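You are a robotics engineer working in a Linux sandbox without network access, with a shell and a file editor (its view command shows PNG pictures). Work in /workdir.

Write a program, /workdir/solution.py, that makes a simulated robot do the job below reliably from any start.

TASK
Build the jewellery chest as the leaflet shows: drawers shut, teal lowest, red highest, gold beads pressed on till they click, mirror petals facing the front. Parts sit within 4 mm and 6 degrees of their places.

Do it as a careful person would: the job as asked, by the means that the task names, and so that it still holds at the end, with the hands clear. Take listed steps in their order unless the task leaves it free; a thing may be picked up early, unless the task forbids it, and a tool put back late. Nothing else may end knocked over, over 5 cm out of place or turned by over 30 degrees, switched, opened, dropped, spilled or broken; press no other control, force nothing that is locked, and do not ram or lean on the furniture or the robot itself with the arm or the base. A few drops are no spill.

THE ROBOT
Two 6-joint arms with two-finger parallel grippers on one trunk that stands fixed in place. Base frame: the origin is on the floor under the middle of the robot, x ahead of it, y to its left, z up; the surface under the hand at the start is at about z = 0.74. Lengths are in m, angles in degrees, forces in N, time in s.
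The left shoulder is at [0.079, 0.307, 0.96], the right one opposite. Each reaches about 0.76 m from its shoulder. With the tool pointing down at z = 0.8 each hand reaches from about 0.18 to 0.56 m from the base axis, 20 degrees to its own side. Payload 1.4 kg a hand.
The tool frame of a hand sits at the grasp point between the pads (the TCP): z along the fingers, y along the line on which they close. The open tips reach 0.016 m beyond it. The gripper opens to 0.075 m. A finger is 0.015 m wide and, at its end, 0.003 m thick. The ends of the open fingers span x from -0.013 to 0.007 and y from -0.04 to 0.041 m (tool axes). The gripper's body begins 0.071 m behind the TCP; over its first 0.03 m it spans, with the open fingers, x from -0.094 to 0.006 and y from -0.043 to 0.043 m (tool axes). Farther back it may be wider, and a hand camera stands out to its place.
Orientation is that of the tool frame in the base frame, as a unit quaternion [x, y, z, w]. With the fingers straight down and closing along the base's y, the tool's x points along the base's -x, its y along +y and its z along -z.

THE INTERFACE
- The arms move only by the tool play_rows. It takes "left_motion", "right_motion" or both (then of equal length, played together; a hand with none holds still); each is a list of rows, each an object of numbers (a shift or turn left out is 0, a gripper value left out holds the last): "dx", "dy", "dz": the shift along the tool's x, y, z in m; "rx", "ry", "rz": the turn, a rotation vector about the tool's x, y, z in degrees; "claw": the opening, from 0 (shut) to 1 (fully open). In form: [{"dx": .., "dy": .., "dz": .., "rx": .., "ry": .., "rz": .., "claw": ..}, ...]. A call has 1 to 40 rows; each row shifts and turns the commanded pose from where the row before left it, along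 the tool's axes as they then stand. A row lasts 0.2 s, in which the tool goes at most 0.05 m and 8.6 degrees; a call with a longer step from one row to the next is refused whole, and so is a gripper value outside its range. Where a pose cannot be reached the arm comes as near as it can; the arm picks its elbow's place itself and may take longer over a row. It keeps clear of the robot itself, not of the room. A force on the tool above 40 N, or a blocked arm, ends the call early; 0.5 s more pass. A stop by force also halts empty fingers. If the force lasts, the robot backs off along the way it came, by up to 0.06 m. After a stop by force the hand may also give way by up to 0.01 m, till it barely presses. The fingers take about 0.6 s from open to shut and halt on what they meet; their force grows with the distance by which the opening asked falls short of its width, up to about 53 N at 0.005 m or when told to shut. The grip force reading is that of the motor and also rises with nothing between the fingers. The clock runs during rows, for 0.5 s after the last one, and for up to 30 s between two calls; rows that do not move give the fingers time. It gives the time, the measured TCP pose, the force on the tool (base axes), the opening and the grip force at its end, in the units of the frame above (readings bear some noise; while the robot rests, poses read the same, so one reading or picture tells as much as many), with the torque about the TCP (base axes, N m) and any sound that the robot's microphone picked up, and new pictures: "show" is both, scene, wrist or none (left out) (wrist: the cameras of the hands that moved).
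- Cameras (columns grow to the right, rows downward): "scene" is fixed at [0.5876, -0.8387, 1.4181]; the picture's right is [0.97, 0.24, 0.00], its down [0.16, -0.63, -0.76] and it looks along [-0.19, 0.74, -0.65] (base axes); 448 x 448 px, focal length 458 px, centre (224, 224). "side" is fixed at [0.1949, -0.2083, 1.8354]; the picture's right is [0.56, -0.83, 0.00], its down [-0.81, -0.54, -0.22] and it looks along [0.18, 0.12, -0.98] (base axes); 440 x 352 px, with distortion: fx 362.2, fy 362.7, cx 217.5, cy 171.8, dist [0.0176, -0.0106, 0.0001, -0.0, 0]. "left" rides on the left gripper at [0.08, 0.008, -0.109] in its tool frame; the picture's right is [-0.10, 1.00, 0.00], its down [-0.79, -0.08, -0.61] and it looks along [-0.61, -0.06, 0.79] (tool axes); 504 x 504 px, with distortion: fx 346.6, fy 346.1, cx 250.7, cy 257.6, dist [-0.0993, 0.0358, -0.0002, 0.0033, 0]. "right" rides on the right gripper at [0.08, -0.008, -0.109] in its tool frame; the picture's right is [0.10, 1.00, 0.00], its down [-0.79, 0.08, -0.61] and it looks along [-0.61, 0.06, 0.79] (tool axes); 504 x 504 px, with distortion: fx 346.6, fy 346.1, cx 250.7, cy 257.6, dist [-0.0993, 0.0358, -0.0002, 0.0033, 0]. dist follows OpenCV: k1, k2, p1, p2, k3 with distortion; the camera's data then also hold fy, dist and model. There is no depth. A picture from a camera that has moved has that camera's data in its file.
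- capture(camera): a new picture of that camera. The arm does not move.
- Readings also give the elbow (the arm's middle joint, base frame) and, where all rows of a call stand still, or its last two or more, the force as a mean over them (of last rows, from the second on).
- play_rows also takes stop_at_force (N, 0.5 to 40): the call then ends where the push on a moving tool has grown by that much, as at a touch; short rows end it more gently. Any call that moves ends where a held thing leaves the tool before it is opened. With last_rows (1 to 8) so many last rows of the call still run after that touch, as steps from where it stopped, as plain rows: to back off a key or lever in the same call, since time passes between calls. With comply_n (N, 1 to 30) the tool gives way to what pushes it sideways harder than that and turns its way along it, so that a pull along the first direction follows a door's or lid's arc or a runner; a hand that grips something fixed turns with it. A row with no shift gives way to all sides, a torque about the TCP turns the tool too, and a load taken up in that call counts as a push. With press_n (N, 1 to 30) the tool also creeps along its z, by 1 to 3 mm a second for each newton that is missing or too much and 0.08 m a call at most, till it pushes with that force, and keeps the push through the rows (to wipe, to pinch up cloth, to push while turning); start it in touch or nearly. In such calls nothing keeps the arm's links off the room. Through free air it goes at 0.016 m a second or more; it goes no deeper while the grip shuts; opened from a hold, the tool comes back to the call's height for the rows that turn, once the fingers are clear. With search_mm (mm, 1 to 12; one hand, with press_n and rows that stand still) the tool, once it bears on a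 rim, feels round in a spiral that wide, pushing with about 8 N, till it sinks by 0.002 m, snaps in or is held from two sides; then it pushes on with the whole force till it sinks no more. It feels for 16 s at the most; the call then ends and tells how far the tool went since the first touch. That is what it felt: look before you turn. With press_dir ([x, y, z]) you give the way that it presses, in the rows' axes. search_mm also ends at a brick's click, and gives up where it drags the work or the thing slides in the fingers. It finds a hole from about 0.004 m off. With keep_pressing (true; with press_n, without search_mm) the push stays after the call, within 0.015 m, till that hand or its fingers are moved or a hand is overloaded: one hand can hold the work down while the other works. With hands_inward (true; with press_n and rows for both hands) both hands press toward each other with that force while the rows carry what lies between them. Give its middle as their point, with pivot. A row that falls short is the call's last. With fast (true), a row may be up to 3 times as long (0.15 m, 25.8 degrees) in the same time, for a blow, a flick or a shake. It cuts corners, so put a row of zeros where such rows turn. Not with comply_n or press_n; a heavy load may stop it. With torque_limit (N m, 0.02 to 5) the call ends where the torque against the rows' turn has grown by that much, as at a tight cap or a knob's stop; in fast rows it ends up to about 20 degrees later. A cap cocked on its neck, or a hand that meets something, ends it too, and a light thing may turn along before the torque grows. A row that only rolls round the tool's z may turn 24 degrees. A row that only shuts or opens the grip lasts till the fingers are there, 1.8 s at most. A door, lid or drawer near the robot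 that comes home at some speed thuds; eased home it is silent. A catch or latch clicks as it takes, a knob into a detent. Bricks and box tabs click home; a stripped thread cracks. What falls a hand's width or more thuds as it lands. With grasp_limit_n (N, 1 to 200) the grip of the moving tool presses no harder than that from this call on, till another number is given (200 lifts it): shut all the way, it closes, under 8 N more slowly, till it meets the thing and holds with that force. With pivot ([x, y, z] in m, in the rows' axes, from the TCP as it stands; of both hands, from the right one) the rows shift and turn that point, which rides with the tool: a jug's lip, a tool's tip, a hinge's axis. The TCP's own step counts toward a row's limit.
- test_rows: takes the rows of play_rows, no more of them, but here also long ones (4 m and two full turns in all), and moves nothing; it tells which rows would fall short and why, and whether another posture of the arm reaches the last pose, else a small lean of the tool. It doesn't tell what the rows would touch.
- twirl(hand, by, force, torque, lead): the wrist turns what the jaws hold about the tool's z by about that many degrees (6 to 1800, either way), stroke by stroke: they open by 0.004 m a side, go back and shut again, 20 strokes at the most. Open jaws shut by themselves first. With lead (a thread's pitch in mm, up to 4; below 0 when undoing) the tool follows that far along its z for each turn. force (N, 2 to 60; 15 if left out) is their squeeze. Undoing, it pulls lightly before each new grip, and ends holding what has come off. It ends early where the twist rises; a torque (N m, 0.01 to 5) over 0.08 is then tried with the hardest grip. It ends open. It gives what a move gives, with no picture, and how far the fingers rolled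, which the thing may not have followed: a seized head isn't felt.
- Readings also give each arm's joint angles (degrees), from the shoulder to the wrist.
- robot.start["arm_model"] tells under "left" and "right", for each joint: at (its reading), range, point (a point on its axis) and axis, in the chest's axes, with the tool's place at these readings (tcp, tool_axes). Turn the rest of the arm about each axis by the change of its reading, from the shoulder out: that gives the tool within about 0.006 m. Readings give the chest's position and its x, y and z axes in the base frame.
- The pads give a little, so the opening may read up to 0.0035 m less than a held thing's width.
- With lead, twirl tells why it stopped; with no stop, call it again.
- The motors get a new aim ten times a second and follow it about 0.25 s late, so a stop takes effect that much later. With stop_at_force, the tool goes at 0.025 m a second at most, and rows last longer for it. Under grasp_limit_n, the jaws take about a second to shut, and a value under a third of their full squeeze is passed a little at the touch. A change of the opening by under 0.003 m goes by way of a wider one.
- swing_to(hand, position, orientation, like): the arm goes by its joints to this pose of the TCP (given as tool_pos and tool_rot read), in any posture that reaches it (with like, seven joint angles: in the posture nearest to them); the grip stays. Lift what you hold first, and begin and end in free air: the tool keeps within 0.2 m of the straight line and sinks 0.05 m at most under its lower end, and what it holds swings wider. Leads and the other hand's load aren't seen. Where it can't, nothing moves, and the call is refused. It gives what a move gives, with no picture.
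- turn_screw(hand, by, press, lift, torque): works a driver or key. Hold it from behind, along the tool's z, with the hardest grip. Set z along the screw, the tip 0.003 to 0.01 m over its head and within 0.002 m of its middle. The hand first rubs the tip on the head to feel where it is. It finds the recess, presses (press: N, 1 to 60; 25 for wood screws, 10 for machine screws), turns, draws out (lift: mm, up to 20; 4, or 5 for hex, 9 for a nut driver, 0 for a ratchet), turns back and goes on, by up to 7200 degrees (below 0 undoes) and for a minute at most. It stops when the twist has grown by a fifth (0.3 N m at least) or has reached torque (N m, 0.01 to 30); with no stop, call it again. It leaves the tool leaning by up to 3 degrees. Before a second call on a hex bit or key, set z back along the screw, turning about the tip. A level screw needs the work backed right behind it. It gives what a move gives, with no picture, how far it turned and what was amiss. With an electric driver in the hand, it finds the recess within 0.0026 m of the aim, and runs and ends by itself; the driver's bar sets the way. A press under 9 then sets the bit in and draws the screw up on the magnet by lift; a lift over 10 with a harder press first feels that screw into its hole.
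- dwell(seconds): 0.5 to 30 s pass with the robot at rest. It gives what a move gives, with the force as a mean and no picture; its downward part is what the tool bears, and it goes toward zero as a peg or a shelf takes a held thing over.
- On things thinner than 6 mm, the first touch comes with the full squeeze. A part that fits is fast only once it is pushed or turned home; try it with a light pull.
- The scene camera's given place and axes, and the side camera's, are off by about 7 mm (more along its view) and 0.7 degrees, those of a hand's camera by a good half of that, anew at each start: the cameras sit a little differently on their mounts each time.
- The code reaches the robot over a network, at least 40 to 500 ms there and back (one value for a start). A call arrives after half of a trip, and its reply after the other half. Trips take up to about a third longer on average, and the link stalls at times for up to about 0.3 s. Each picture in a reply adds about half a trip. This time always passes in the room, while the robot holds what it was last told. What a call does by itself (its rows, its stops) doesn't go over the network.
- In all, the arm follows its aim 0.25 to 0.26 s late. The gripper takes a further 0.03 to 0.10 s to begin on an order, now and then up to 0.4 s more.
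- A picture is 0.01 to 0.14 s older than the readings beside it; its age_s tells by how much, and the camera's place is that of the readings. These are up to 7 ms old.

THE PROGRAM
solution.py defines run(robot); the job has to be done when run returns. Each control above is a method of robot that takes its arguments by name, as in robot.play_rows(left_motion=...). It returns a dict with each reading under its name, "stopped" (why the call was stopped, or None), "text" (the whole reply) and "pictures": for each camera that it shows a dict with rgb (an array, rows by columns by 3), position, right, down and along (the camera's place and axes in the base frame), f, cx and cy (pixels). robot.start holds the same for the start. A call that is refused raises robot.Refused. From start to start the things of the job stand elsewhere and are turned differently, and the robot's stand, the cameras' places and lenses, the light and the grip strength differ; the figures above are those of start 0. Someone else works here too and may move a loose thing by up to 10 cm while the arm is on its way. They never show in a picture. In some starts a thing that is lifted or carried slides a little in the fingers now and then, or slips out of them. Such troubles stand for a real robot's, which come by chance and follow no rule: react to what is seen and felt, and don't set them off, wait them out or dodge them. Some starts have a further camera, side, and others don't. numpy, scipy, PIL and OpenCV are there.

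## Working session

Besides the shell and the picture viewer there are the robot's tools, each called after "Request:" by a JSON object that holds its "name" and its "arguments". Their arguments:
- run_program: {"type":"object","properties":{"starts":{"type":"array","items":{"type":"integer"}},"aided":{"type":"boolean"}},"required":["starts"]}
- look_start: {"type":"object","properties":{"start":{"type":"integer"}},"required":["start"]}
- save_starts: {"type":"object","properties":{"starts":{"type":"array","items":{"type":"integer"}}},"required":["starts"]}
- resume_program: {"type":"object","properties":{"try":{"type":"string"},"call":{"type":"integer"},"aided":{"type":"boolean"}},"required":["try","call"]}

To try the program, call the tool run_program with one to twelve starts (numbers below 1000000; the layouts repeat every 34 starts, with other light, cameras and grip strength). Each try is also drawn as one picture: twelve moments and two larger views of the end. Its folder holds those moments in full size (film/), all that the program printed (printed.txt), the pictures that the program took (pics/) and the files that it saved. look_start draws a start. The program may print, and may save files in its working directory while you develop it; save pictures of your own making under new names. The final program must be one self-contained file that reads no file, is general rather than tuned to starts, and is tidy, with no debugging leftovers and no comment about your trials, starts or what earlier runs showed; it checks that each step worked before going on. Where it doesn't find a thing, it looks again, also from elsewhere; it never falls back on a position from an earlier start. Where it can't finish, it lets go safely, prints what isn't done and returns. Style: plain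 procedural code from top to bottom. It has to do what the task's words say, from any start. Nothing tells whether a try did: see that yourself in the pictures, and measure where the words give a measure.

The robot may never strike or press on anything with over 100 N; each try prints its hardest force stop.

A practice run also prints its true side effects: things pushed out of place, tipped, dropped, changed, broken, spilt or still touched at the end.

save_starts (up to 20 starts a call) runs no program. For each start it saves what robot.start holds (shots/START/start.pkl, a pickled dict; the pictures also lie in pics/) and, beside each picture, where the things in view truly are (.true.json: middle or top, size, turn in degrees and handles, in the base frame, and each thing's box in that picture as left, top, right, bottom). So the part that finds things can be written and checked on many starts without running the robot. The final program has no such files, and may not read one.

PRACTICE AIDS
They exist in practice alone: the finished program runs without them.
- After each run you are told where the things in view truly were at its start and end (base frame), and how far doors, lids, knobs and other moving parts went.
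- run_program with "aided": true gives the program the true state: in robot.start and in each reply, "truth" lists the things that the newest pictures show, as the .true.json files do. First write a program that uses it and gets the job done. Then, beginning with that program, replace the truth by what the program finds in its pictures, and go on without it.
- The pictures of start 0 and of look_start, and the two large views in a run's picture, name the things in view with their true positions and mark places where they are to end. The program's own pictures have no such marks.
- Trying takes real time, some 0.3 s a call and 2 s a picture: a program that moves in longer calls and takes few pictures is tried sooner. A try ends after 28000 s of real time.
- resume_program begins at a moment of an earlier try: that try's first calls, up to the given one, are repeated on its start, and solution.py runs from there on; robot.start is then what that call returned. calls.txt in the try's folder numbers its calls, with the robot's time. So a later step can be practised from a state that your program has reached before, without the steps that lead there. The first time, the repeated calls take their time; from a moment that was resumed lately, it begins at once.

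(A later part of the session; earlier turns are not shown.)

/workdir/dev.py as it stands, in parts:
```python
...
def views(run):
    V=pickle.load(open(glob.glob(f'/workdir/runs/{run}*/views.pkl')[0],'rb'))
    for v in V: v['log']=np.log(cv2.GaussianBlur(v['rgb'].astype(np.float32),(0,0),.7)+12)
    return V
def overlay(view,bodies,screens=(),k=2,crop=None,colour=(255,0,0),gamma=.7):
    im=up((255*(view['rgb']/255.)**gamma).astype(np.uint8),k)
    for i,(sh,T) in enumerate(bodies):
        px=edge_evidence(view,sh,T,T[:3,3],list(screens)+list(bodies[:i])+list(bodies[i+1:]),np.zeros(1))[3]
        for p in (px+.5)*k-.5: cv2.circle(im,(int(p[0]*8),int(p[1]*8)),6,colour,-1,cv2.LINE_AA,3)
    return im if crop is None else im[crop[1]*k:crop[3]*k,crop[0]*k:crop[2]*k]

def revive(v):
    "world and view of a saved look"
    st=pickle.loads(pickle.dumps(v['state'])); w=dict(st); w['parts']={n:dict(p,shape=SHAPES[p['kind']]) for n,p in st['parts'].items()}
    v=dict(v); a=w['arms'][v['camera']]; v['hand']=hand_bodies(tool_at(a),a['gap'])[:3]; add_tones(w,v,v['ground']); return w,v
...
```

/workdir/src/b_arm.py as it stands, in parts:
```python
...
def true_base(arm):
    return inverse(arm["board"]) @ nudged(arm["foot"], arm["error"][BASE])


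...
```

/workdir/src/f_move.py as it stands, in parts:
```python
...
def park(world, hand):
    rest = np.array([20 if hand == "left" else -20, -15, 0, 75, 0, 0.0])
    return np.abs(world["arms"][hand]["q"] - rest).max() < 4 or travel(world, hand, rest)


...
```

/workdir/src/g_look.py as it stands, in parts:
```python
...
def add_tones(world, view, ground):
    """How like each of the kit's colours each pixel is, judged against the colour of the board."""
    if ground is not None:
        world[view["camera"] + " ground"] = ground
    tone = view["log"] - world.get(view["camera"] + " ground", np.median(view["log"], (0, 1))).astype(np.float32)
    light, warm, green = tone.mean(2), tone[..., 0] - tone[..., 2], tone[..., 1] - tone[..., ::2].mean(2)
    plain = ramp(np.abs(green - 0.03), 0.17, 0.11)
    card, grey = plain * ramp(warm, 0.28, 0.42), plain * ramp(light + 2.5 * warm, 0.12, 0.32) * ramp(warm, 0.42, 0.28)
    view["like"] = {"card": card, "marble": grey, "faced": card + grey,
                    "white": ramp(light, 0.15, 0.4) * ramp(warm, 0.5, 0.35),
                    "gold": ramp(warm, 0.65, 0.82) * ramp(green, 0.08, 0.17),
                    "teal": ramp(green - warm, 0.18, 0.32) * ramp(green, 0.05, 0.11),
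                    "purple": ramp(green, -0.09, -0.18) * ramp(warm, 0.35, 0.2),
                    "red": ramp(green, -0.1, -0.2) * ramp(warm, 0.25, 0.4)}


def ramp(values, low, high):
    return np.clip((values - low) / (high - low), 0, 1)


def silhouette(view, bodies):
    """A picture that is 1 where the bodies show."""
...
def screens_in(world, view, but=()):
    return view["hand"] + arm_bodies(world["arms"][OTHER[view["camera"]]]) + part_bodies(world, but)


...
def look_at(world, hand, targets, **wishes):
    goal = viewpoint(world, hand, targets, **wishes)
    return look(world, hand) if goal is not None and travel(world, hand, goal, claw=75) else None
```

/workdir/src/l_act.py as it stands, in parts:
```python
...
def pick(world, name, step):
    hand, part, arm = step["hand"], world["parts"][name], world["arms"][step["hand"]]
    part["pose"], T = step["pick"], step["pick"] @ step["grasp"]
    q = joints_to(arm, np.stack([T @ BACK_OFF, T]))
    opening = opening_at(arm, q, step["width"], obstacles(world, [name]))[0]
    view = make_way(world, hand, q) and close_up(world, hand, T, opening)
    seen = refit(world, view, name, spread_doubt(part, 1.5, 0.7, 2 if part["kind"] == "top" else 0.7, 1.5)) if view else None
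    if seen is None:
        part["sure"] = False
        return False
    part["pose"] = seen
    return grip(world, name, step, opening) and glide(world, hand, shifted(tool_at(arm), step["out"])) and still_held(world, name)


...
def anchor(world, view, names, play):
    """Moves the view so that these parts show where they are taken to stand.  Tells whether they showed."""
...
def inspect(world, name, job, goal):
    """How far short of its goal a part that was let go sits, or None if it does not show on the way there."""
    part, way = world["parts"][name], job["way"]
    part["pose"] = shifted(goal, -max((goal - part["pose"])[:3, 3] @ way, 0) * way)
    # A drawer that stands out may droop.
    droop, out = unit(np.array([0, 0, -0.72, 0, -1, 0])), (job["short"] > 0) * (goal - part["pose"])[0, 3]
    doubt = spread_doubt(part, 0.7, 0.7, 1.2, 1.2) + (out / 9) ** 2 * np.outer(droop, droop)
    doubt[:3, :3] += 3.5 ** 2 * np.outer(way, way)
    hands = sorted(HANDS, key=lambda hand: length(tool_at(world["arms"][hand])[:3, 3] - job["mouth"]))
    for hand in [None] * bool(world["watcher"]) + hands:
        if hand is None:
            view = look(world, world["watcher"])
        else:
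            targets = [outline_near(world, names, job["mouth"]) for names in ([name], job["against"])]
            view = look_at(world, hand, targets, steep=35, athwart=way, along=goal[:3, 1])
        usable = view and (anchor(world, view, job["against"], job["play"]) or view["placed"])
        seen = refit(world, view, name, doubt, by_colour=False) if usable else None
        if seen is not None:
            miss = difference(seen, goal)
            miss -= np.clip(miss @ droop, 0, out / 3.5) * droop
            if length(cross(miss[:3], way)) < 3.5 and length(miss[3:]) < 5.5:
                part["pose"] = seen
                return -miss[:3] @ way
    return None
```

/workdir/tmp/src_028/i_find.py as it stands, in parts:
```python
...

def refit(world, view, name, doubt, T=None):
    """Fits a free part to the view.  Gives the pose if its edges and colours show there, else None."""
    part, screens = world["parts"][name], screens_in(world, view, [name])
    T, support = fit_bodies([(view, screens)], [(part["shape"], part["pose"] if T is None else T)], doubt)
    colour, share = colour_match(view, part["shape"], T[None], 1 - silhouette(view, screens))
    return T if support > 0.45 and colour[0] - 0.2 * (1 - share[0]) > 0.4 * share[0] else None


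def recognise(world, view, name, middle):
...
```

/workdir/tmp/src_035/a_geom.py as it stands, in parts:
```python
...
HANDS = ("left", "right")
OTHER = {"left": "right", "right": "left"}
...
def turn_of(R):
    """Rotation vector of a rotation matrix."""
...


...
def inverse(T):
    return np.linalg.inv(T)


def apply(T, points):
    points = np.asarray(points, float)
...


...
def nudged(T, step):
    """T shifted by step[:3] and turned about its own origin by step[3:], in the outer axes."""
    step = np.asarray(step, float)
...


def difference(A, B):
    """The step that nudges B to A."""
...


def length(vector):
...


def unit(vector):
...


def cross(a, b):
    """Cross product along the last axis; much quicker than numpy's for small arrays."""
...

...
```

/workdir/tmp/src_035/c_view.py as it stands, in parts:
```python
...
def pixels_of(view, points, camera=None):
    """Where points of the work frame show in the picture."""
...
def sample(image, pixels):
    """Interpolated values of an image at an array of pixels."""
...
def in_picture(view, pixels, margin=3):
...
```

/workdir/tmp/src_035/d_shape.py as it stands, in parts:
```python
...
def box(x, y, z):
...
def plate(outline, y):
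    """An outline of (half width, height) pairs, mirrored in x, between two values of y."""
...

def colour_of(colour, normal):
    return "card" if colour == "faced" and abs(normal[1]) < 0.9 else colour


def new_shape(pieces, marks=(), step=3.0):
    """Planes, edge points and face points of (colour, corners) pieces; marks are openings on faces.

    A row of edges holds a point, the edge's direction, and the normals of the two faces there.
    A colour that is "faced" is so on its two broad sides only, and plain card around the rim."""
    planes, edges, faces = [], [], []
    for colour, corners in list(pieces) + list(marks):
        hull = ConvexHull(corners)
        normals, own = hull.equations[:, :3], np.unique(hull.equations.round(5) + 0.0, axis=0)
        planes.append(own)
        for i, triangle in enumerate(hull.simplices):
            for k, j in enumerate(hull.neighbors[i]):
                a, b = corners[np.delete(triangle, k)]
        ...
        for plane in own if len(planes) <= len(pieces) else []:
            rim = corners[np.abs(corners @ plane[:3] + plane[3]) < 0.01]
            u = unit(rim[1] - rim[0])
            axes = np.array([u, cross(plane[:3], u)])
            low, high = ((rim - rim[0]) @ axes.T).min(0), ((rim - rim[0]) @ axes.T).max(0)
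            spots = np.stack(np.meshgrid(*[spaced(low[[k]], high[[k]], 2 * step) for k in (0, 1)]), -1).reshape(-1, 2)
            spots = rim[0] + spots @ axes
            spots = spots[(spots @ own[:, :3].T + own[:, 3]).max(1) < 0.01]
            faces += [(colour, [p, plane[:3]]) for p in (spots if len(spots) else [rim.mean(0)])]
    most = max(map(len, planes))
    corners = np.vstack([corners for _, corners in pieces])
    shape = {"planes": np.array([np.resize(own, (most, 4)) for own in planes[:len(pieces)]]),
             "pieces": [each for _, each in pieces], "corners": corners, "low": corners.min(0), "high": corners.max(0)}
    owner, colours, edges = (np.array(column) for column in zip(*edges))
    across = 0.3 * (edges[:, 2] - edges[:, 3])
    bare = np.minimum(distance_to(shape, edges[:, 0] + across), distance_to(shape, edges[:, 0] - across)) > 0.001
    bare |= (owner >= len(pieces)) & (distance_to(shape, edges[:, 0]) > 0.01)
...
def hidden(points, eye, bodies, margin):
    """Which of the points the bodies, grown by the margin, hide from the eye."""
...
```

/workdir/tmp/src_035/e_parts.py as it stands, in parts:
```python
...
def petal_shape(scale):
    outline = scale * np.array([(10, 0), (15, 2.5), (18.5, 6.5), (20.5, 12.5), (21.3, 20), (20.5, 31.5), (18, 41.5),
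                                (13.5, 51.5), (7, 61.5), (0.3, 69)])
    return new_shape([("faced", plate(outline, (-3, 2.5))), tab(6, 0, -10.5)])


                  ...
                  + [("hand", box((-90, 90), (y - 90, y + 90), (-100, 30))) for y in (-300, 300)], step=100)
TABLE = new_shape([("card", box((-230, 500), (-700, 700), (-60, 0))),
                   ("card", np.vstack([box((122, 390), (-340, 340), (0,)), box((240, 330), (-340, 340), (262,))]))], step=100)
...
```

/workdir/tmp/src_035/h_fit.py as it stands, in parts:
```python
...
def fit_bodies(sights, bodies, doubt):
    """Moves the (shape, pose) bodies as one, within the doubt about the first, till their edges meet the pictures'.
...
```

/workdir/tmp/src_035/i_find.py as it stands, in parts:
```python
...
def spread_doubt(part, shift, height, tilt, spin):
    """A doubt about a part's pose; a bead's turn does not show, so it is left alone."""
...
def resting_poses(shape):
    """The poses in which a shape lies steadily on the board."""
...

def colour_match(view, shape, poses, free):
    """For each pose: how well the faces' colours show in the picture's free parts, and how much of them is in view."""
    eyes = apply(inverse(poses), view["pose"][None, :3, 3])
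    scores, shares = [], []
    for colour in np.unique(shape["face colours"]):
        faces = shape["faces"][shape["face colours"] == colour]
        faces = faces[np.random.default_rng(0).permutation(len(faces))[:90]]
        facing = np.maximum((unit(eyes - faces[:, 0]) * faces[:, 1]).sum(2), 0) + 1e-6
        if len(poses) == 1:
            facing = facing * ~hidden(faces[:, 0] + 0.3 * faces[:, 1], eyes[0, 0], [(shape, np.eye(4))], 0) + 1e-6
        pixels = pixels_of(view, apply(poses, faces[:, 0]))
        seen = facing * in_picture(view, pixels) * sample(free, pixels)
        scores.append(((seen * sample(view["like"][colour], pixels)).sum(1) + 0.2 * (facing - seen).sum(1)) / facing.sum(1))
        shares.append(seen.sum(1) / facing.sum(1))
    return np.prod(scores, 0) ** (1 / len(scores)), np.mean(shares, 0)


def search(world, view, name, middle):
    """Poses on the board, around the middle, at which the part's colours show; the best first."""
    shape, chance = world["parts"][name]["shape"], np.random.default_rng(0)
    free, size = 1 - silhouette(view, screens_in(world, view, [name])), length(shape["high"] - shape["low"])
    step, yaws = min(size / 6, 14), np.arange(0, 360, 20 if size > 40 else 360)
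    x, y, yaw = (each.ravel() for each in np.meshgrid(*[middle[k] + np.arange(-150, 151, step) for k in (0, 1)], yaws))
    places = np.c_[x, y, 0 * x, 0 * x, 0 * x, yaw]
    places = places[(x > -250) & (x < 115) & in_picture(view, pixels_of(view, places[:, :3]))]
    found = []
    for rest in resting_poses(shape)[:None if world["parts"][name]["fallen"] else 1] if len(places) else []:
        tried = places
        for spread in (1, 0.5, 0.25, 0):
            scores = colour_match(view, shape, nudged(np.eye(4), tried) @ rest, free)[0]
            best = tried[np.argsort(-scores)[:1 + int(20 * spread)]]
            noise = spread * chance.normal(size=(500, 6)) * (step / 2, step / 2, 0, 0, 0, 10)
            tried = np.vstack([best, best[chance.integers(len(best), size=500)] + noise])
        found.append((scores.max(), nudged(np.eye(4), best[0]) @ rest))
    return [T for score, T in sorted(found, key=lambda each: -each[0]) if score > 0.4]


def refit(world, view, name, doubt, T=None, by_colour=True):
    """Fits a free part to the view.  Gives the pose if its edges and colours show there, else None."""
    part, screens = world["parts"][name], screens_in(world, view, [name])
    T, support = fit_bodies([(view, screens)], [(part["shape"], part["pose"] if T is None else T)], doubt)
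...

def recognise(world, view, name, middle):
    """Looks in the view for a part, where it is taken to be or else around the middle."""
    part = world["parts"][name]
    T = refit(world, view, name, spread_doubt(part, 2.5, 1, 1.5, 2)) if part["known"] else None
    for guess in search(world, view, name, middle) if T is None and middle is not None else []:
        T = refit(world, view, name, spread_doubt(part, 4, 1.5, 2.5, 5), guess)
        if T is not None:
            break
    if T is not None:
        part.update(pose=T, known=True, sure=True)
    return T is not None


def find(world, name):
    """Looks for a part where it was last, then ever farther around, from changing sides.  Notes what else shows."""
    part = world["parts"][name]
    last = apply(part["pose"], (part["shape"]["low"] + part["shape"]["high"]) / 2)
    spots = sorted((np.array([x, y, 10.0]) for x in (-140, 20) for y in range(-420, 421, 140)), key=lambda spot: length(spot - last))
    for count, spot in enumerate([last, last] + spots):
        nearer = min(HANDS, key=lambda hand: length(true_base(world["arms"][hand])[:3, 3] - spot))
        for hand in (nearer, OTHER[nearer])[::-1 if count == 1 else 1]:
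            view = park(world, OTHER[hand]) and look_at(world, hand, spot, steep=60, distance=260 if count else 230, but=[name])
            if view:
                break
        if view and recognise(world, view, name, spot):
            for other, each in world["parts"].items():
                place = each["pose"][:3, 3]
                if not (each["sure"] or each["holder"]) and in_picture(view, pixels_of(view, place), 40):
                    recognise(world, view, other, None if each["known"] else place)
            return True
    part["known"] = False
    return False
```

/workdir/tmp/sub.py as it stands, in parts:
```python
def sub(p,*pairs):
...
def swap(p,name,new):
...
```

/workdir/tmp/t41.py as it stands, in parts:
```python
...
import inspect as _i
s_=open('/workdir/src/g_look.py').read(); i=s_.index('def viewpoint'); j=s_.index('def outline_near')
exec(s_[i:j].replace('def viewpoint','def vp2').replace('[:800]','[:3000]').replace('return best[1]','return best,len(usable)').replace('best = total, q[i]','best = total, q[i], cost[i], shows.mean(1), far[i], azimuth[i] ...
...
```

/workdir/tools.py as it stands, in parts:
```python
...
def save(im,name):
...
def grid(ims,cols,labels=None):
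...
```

```bash
cd /workdir && cp -r src tmp/src_036 && cat tmp/plans.py && cat > tmp/t50.py <<'E'
exec(open('/workdir/dev.py').read())
V=views('036_start106'); ims=[]
for k in (71,72):
    w,v=revive(V[k]); ims+= [v['rgb']]+[np.dstack([(255*v['like'][c].clip(0,1)).astype(np.uint8) for c in ('card','gold','marble')])]
V=views('036_start114')
for k in (6,):
    w,v=revive(V[k]); ims+= [v['rgb']]+[np.dstack([(255*v['like'][c].clip(0,1)).astype(np.uint8) for c in ('card','gold','marble')])]
save(grid(ims,4),'a.png')
E
python tmp/t50.py
```

```text
"plans only, on many layouts"
import sys; A=sys.argv[1:]; sys.argv=['x']; __name__='x'
exec(open('/workdir/tmp/blind.py').read())
J=leaflet(); cache={}
for s in map(int,A):
    w,org=blind_world(s%34,seed=s); w.update(cache); out=[]
    for h in HANDS: a=w['arms'][h]; a['q']=a['aim']=np.array([20 if h=='left' else -20,-15,0,75,0,0.])
    for n,j in J.items():
        r=plan(w,n,j); out.append(''.join(x['hand'][0] if x['width']<25 else x['hand'][0].upper() for x in r) if r else 'FAIL'); w['parts'][n]['pose']=j['goal']
    print(s,org[:2].round(),' '.join(out),flush=True); cache={k:v for k,v in w.items() if 'grasps' in k}
```

View /workdir/tmp/a.png

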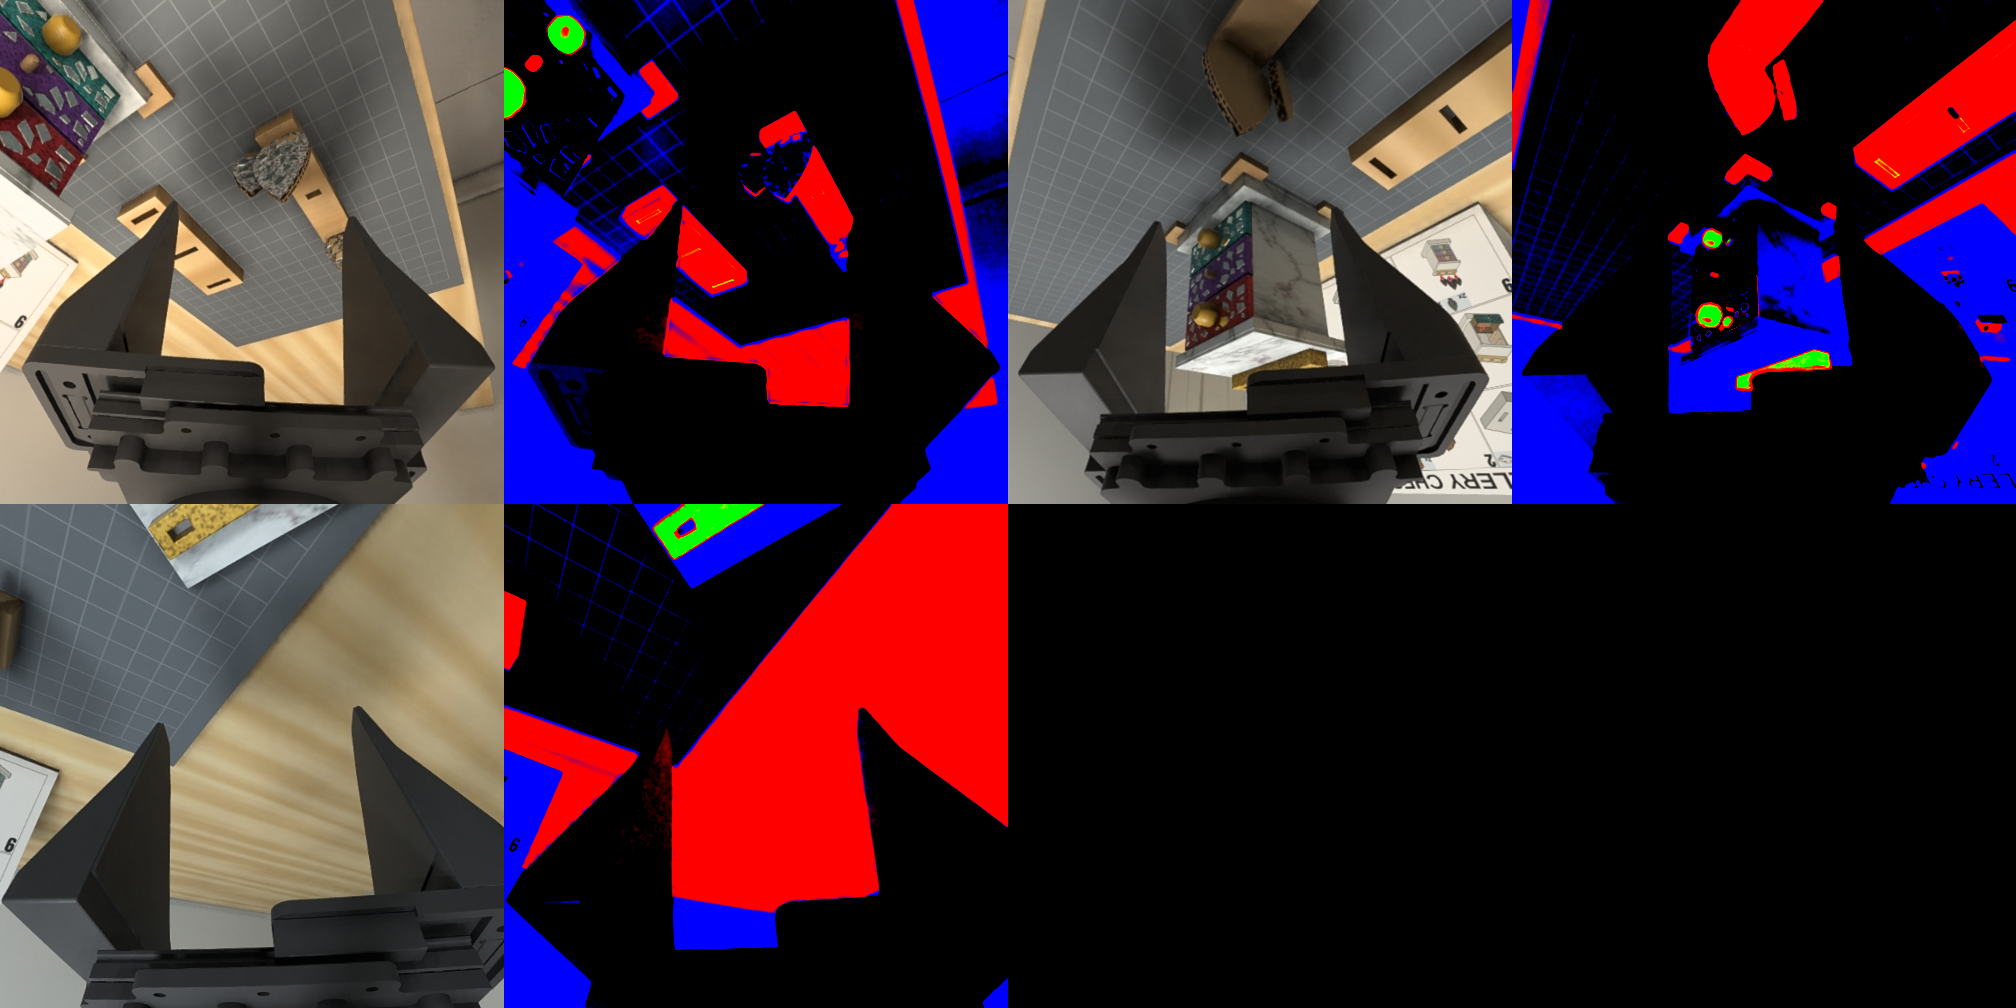

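```bash
cd /workdir && python3 - <<'E'
import glob,re
for f in sorted(glob.glob('runs/03[1-6]*/log.txt')):
    cur=None; out=[]
    for l in open(f):
        p=l.split()
        if len(p)<2: continue
        if p[1]=='=====':
            if cur and out: print(f[5:17],cur,' '.join(out))
            cur=p[2][:3] if 'bead' in l else None; out=[]
        elif cur:
            if p[1]=='stroke' and 'tip' in l: out.append('pk'+l.split('tip')[1].strip())
            elif p[1]=='pecked': out.append('=>'+' '.join(l.split('pecked')[1].split()[:3])+']')
            elif p[1]=='!!' and 'snap' in l: out.append('SNAP')
            elif p[1]=='>' and p[2] in('rub','steady','press','take_aim'): out.append(p[2][:4])
            elif p[1]=='shove': out.append('sh')
E
```

```text
031_start38/ fir take SNAP pk[2.7 0.7 -0.9] rub pk[2.6 0.2 -1.1] rub SNAP pk[2.6 -0.6 -0.8] rub pk[2.6 -0.5 -1.7] rub SNAP =>[-6.4 -0.1 -0.9] take pk[-0.3 -2.4 -7.7] rub pk[-3.3 -0.8 -4.7] rub pk[0 -2.7 4.7] rub pk[-2.4 0.5 -5.7] rub =>[-8.9 0.1 -7] take pk[4.4 -0.9 -0.8] rub SNAP =>[-3.9 -1 -0.1] sh
031_start38/ sec take pk[8 -0.4 0.2] =>[-1.5 -0.4 0.2] sh SNAP
031_start38/ thi take pk[7 -0.8 -0.6] =>[-2.5 -0.8 -0.5] sh SNAP
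034_start70/ fir take pk[7.5 -1.2 0.1] =>[-2 -1.2 0.1] sh SNAP
034_start70/ sec take pk[4.5 0.9 0.3] =>[-5 0.9 0.2] sh rub sh rub sh rub take pk[8 -0.6 0.2] =>[-1.5 -0.6 0.2] sh SNAP
034_start70/ thi take pk[6.4 0.1 -1.4] =>[-3.1 0.1 -1.4] sh rub sh rub sh rub take pk[7.5 0.1 -0.3] =>[-2 0.1 -0.3] sh rub SNAP
034_start72/ fir take pk[4.1 -0.1 -0.5] rub SNAP =>[-1.3 0.3 0.1]
034_start72/ sec take pk[7.3 0.2 0.5] =>[-2.2 0.2 0.5] sh SNAP
034_start72/ thi take pk[6.8 0.3 -0.5] =>[-2.7 0.3 -0.5] sh rub sh rub sh rub take pk[7.9 0.6 0.7] =>[-1.6 0.6 0.7] sh rub sh rub sh rub take pk[7 -0.1 0.5] =>[-2.5 -0.1 0.5] sh rub sh rub sh rub
035_start109 fir take pk[7.7 0.5 -0.3] =>[-1.8 0.5 -0.3] sh SNAP
035_start109 sec take pk[8 -0.7 0.1] =>[-1.5 -0.7 0.1] stea sh sh SNAP
035_start109 thi take pk[7.2 -0.5 -0.6] =>[-2.3 -0.6 -0.6] stea sh sh SNAP
035_start40/ fir take pk[8.3 0.5 -0.5] =>[-1.2 0.5 -0.5] sh SNAP
035_start40/ sec take pk[6.3 0.6 1.1] =>[-3.2 0.6 1.1] stea sh sh SNAP pres stea sh sh
035_start40/ thi take pk[9 -0.5 1.4] =>[-0.5 -0.5 1.4] stea sh SNAP
035_start44/ fir take pk[8 -0.7 -0.1] =>[-1.5 -0.7 0] sh SNAP
035_start44/ sec take pk[7.5 0.2 0.4] =>[-2 0.2 0.5] stea sh sh SNAP
035_start44/ thi take pk[8 -0.3 0.8] =>[-1.5 -0.3 0.8] stea sh sh SNAP
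036_start106 fir take pk[6.3 0.8 -0.3] =>[-3.2 0.8 -0.3] sh SNAP pres sh SNAP
036_start106 sec take pk[5.4 0 0.3] =>[-4.1 0 0.3] stea sh sh rub sh rub sh rub
036_start106 thi take pk[7.4 0.7 -0.1] =>[-2.1 0.6 -0.1] stea sh sh SNAP
036_start129 fir take pk[2.7 -1.8 -2.8] rub pk[2.8 -2.3 -3] rub pk[4.2 -1.4 -0.1] rub =>[0 -1.7 -0.4] sh SNAP pres sh
036_start129 sec take pk[4 0.1 -1.7] rub =>[0.8 1.6 -3.7] stea sh sh rub sh rub sh rub
036_start129 thi take pk[7.7 0.4 0.7] =>[-1.8 0.4 0.6] stea sh sh SNAP
```

```bash
cd /workdir && cat tmp/sub.py && cat > tmp/e37.py <<'E'
import sys; sys.path.insert(0,'/workdir/tmp')
from sub import *
sub('/workdir/src/d_shape.py',
'''def colour_of(colour, normal):
    return "card" if colour == "faced" and abs(normal[1]) < 0.9 else colour
''','''def colour_of(colour, normal):
    """A piece that is "faced" is so on its two broad sides, one with a "mirror" on its front; the rest is plain card."""
    return "card" if {"faced": abs(normal[1]), "mirror": -normal[1]}.get(colour, 1) < 0.9 else colour
''',
'''normals of the two faces there.
    A colour that is "faced" is so on its two broad sides only, and plain card around the rim."""''','''normals of the two faces there."""''',
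'faces += [(colour, [p, plane[:3]])','faces += [(colour_of(colour, plane), [p, plane[:3]])')
sub('/workdir/src/e_parts.py','return new_shape([("faced", plate(','return new_shape([("mirror", plate(')
sub('/workdir/src/g_look.py',
'''    view["like"] = {"card": card, "marble": grey, "faced": card + grey,
''','''    mottle = cv2.medianBlur(np.abs(light - cv2.GaussianBlur(light, (0, 0), 2)), 5)
    view["like"] = {"card": card, "marble": grey, "faced": card + grey,
                    "mirror": np.maximum(grey, plain * ramp(warm, 0.42, 0.28) * ramp(cv2.blur(mottle, (5, 5)), 0.02, 0.04)),
''')
swap('/workdir/src/i_find.py','colour_match','''def colour_match(view, shape, poses, free):
    """For each pose: how well the faces' colours show in the picture's free parts, and how much of them is in view."""
    eyes = apply(inverse(poses), view["pose"][None, :3, 3])
    scores, shares, areas = [], [], []
    for colour in np.unique(shape["face colours"]):
        faces = shape["faces"][shape["face colours"] == colour]
        count, faces = len(faces), faces[np.random.default_rng(0).permutation(len(faces))[:90]]
        facing = np.maximum((unit(eyes - faces[:, 0]) * faces[:, 1]).sum(2), 0) + 1e-6
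        if len(poses) == 1:
            facing = facing * ~hidden(faces[:, 0] + 0.3 * faces[:, 1], eyes[0, 0], [(shape, np.eye(4))], 0) + 1e-6
        pixels = pixels_of(view, apply(poses, faces[:, 0]))
        seen = facing * in_picture(view, pixels) * sample(free, pixels)
        scores.append(((seen * sample(view["like"][colour], pixels)).sum(1) + 0.2 * (facing - seen).sum(1)) / facing.sum(1))
        shares.append(seen.sum(1) / facing.sum(1))
        areas.append(np.sqrt(count * facing.mean(1)))
    weights = np.array(areas) / np.sum(areas, 0)
    return np.prod((np.array(scores) + 0.002) ** weights, 0), (weights * shares).sum(0)
''')
swap('/workdir/src/i_find.py','search','''def search(world, view, name, middle):
    """Distinct poses on the board, around the middle, at which the part's colours show; the best few."""
    shape, chance = world["parts"][name]["shape"], np.random.default_rng(0)
    wood = (1 - silhouette(view, [(BOARD, np.eye(4))])) * (view["like"]["faced"] + view["like"]["mirror"] > 0.3)
    free, size = (1 - wood) * (1 - silhouette(view, screens_in(world, view, [name]))), length(shape["high"] - shape["low"])
    step, yaws = min(size / 6, 14), np.arange(0, 360, 20 if size > 40 else 360)
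    x, y, yaw = (each.ravel() for each in np.meshgrid(*[middle[k] + np.arange(-150, 151, step) for k in (0, 1)], yaws))
    places = np.c_[x, y, 0 * x, 0 * x, 0 * x, yaw]
    places = places[(x > -250) & (x < 115) & in_picture(view, pixels_of(view, places[:, :3]))]
    found = []
    for rest in resting_poses(shape)[:None if world["parts"][name]["fallen"] else 1] if len(places) else []:
        rough = colour_match(view, shape, nudged(np.eye(4), places) @ rest, free)[0]
        for _ in range(4):
            best = places[[rough.argmax()]]
            rough[(length(places[:, :2] - best[0, :2]) < size / 2) & (np.cos(np.radians(places[:, 5] - best[0, 5])) > 0.5)] = 0
            for spread in (1, 0.5, 0.25):
                noise = spread * chance.normal(size=(300, 6)) * (step / 2, step / 2, 0, 0, 0, 10)
                tried = np.vstack([best, best[chance.integers(len(best), size=300)] + noise])
                scores = colour_match(view, shape, nudged(np.eye(4), tried) @ rest, free)[0]
                best = tried[np.argsort(-scores)[:8]]
            found.append((scores.max(), nudged(np.eye(4), best[0]) @ rest))
    return [T for score, T in sorted(found, key=lambda each: -each[0])[:6] if score > 0.4]
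''')
swap('/workdir/src/i_find.py','refit','''def refit(world, view, name, doubt, T=None):
    """Fits a free part to the view.  Gives its pose, how well its edges and colours bear that out, and the share of it in view."""
    part, screens = world["parts"][name], screens_in(world, view, [name])
    T, support = fit_bodies([(view, screens)], [(part["shape"], part["pose"] if T is None else T)], doubt)
    colour, share = np.ravel(colour_match(view, part["shape"], T[None], 1 - silhouette(view, screens)))
    off_colour = share > 0.15 and colour - 0.2 * (1 - share) < 0.4 * share
    return T, support - off_colour * (0.3 if part["kind"] == "bead" else 0.15), share
''')
swap('/workdir/src/i_find.py','recognise','''def recognise(world, view, name, middle):
    """Looks in the view for a part, where it is taken to be or else around the middle.  Tells whether it showed.

    A part that turns up only partly in view is not yet sure."""
    part = world["parts"][name]
    T, support, _ = refit(world, view, name, spread_doubt(part, 2.5, 1, 1.5, 2)) if part["known"] else (None, 0, 0)
    sure = True
    for guess in search(world, view, name, middle) if support < 0.75 and middle is not None else []:
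        seen, borne_out, share = refit(world, view, name, spread_doubt(part, 4, 1.5, 2.5, 5), guess)
        if borne_out - 0.07 > support:
            T, support, sure = seen, borne_out - 0.07, share > 0.8
    if support > 0.55:
        part.update(pose=T, known=True, sure=sure)
    return support > 0.55
''')
swap('/workdir/src/i_find.py','find','''def find(world, name):
    """Looks for a part where it was last, then ever farther around, from changing sides.  Notes what else shows."""
    part = world["parts"][name]
    middle = (part["shape"]["low"] + part["shape"]["high"]) / 2
    last = apply(part["pose"], middle)
    spots = sorted((np.array([x, y, 10.0]) for x in (-140, 20) for y in range(-420, 421, 140)), key=lambda spot: length(spot - last))
    glimpsed = False
    for count, spot in enumerate([last, last] + spots):
        spot = apply(part["pose"], middle) if glimpsed else spot
        nearer = min(HANDS, key=lambda hand: length(true_base(world["arms"][hand])[:3, 3] - spot))
        for hand in (nearer, OTHER[nearer])[::-1 if count == 1 and not glimpsed else 1]:
            view = park(world, OTHER[hand]) and look_at(world, hand, spot, steep=60, distance=260 if count else 230, but=[name])
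            if view:
                break
        glimpsed = view and recognise(world, view, name, spot)
        if glimpsed and part["sure"]:
            for other, each in world["parts"].items():
                place = each["pose"][:3, 3]
                if not (each["sure"] or each["holder"]) and in_picture(view, pixels_of(view, place), 40):
                    recognise(world, view, other, None if each["known"] else place)
            return True
    part["known"] = False
    return False
''')
sub('/workdir/src/e_parts.py','''TABLE = new_shape(''','''BOARD = new_shape([("card", box((-203, 107), (-405, 405), (-8, 0)))], step=100)
TABLE = new_shape(''')
sub('/workdir/src/l_act.py',
'''    seen = refit(world, view, name, spread_doubt(part, 1.5, 0.7, 2 if part["kind"] == "top" else 0.7, 1.5)) if view else None
    if seen is None:
''','''    doubt = spread_doubt(part, 1.5, 0.7, 2 if part["kind"] == "top" else 0.7, 1.5)
    seen, support, _ = refit(world, view, name, doubt) if view else (None, 0, 0)
    if support < 0.55:
''',
'''        usable = view and (anchor(world, view, job["against"], job["play"]) or view["placed"])
        seen = refit(world, view, name, doubt, by_colour=False) if usable else None
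        if seen is not None:
            miss = difference(seen, goal)
            miss -= np.clip(miss @ droop, 0, out / 3.5) * droop
            if length(cross(miss[:3], way)) < 3.5 and length(miss[3:]) < 5.5:
''','''        if view and (anchor(world, view, job["against"], job["play"]) or view["placed"]):
            seen, support, _ = refit(world, view, name, doubt)
            miss = difference(seen, goal)
            miss -= np.clip(miss @ droop, 0, out / 3.5) * droop
            if support > 0.45 and length(cross(miss[:3], way)) < 3.5 and length(miss[3:]) < 5.5:
''')
E
python tmp/e37.py && cat > tmp/t51.py <<'E'
exec(open('/workdir/dev.py').read())
import time
ims=[]
for run,k,name in (('036_start106',71,'first short petal'),('036_start106',72,'first short petal'),('036_start106',73,'first short petal'),('036_start114',6,'top'),('036_start119',6,'top')):
    V=views(run); w,v=revive(V[k]); p=w['parts'][name]; t=time.time()
    G=search(w,v,name,p['pose'][:3,3]); R=[refit(w,v,name,spread_doubt(p,4,1.5,2.5,5),g) for g in G]
    print(run,k,'%.1fs'%(time.time()-t),p['fallen'])
    for T,s,sh in R: print('   ',T[:3,3].round(),turn_of(T).round(),'%.2f %.2f'%(s,sh))
    ims.append(overlay(v,[(p['shape'],max(R,key=lambda r:r[1])[0])] if R else [],k=1))
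    if k==71: ims.append(np.dstack([(255*v['like']['mirror']).astype(np.uint8)]*3))
save(grid(ims,3),'a.png')
E
python tmp/t51.py
```

```text
def sub(p,*pairs):
    p='/workdir/'+p; s=open(p).read()
    for a,b in zip(pairs[::2],pairs[1::2]):
        assert a in s,(p,a); s=s.replace(a,b)
    open(p,'w').write(s)
def swap(p,name,new):
    "replaces a top-level function"
    import re
    p='/workdir/'+p; s=open(p).read(); i=s.index('def '+name+'('); m=re.search(r'\n\n\n(?=\S)',s[i:]); j=i+m.start()+1 if m else len(s)
    open(p,'w').write(s[:i]+new.strip('\n')+'\n'+s[j:])Traceback (most recent call last):
  File "/workdir/tmp/e37.py", line 3, in <module>
    sub('/workdir/src/d_shape.py',
    ~~~^^^^^^^^^^^^^^^^^^^^^^^^^^^
    '''def colour_of(colour, normal):
    ^^^^^^^^^^^^^^^^^^^^^^^^^^^^^^^^^
    ...<6 lines>...
        A colour that is "faced" is so on its two broad sides only, and plain card around the rim."""''','''normals of the two faces there."""''',
        ^^^^^^^^^^^^^^^^^^^^^^^^^^^^^^^^^^^^^^^^^^^^^^^^^^^^^^^^^^^^^^^^^^^^^^^^^^^^^^^^^^^^^^^^^^^^^^^^^^^^^^^^^^^^^^^^^^^^^^^^^^^^^^^^^^^^^^^^^^
    'faces += [(colour, [p, plane[:3]])','faces += [(colour_of(colour, plane), [p, plane[:3]])')
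    ^^^^^^^^^^^^^^^^^^^^^^^^^^^^^^^^^^^^^^^^^^^^^^^^^^^^^^^^^^^^^^^^^^^^^^^^^^^^^^^^^^^^^^^^^^^^
  File "/workdir/tmp/sub.py", line 2, in sub
    p='/workdir/'+p; s=open(p).read()
                       ~~~~^^^
FileNotFoundError: [Errno 2] No such file or directory: '/workdir//workdir/src/d_shape.py'
python3.13: can't open file '/workdir/tmp/t51.py': [Errno 2] No such file or directory
```

View /workdir/tmp/a.png

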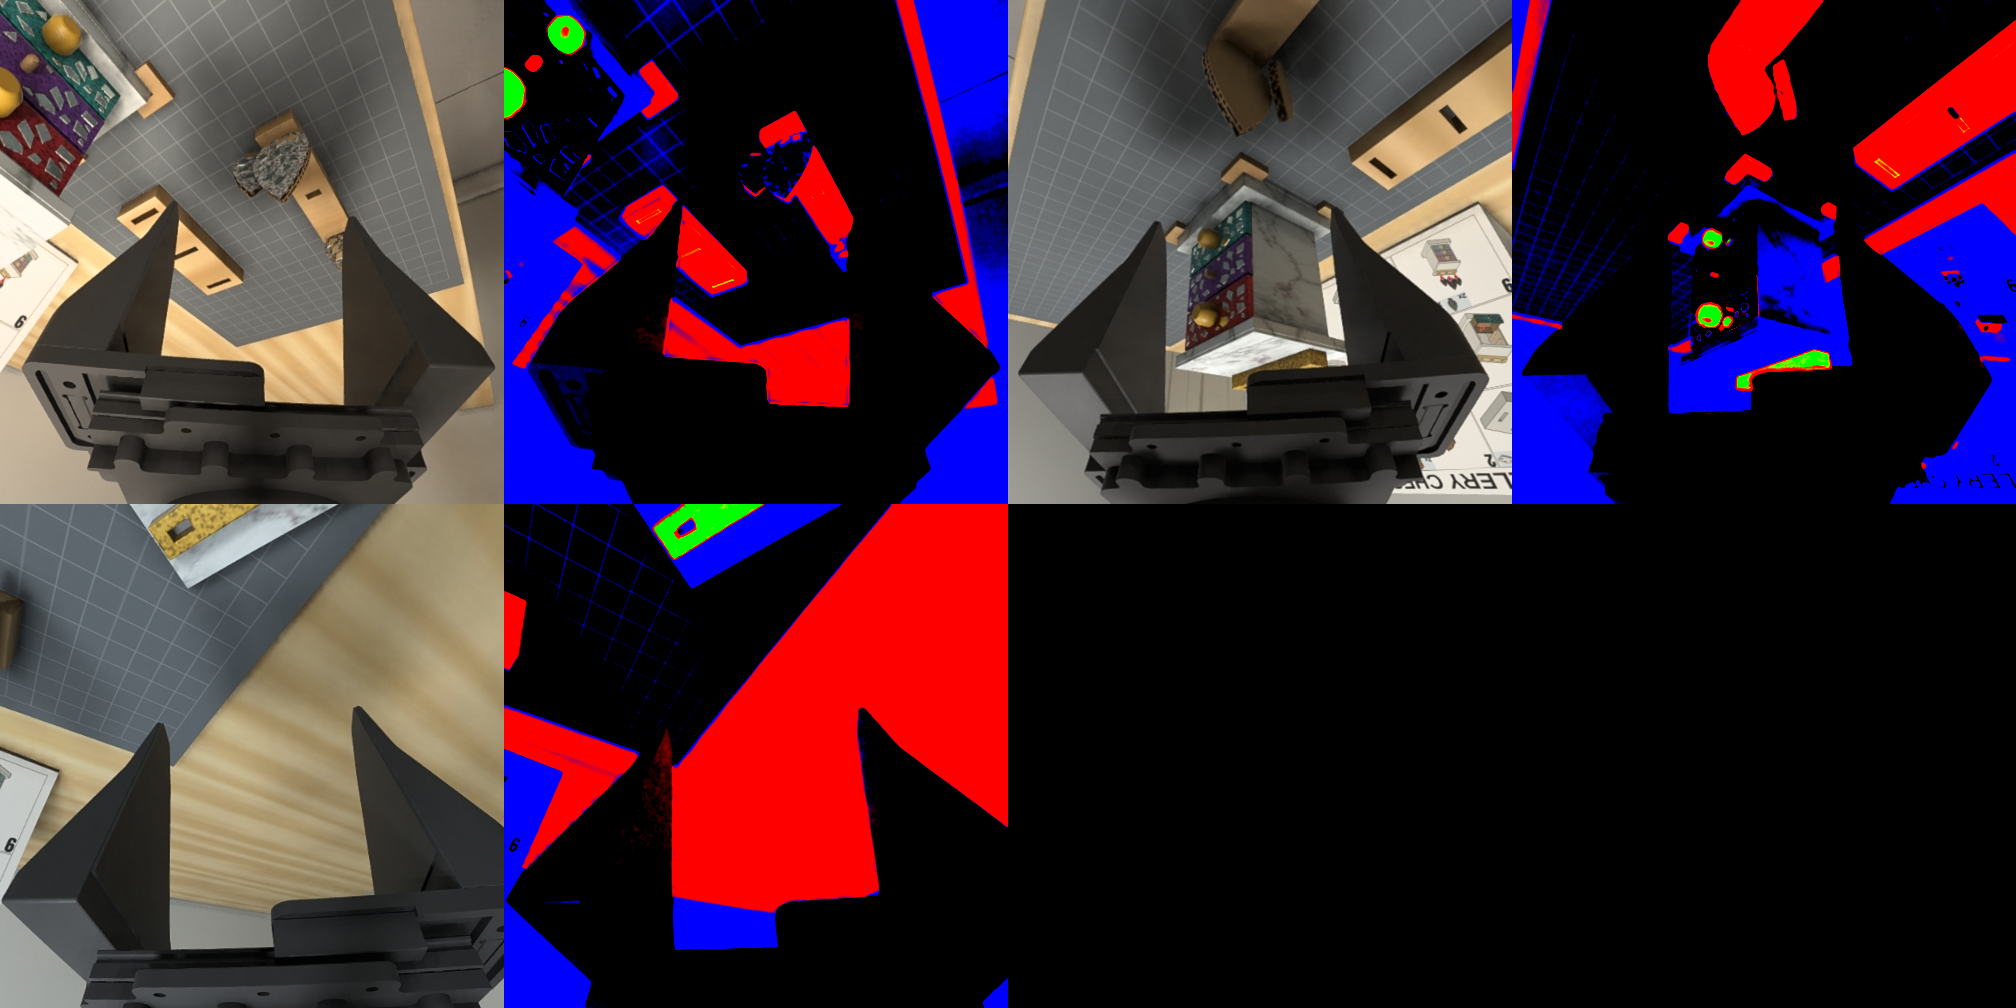

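```bash
cd /workdir && sed -i "s#'/workdir/src/#'src/#" tmp/e37.py && python tmp/e37.py; cat > tmp/t51.py <<'E'
exec(open('/workdir/dev.py').read())
import time
ims=[]
for run,k,name in (('036_start106',71,'first short petal'),('036_start106',72,'first short petal'),('036_start106',73,'first short petal'),('036_start114',6,'top'),('036_start119',6,'top')):
    V=views(run); w,v=revive(V[k]); p=w['parts'][name]; t=time.time()
    G=search(w,v,name,p['pose'][:3,3]); R=[refit(w,v,name,spread_doubt(p,4,1.5,2.5,5),g) for g in G]
    print(run,k,'%.1fs'%(time.time()-t),p['fallen'])
    for T,s,sh in R: print('   ',T[:3,3].round(),turn_of(T).round(),'%.2f %.2f'%(s,sh))
    ims.append(overlay(v,[(p['shape'],max(R,key=lambda r:r[1])[0])] if R else [],k=1))
    if k==71: ims.append(np.dstack([(255*v['like']['mirror']).astype(np.uint8)]*3))
save(grid(ims,3),'a.png')
E
python tmp/t51.py
```

```text
036_start106 71 1.1s True
036_start106 72 1.0s True
036_start106 73 0.7s True
036_start114 6 0.5s False
036_start119 6 0.5s False
```

```bash
cd /workdir && cat > tmp/t52.py <<'E'
exec(open('/workdir/dev.py').read())
ims=[]
for run,k,name in (('036_start106',71,'first short petal'),('036_start106',73,'first short petal'),('036_start114',6,'top')):
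    V=views(run); w,v=revive(V[k]); p=w['parts'][name]
    b=silhouette(v,[(BOARD,np.eye(4))]); fr=1-silhouette(v,screens_in(w,v,[name]))
    ims+=[v['rgb'],(255*np.dstack([b*.5,v['like']['mirror'],fr*.5])).astype(np.uint8)]
    print(p['pose'][:3,3], apply(inverse(v['pose']),BOARD['corners'])[:,2].round())
save(grid(ims,4),'a.png')
E
python tmp/t52.py
```

```text
[-44.31  86.01   0.  ] [-107. -112.  405.  400.   20.   15.  532.  527.]
[-44.31  86.01   0.  ] [-135. -139.  223.  218.   93.   89.  451.  447.]
[-60. 370.   0.] [-222. -227.  142.  138.  -19.  -23.  345.  341.]
```

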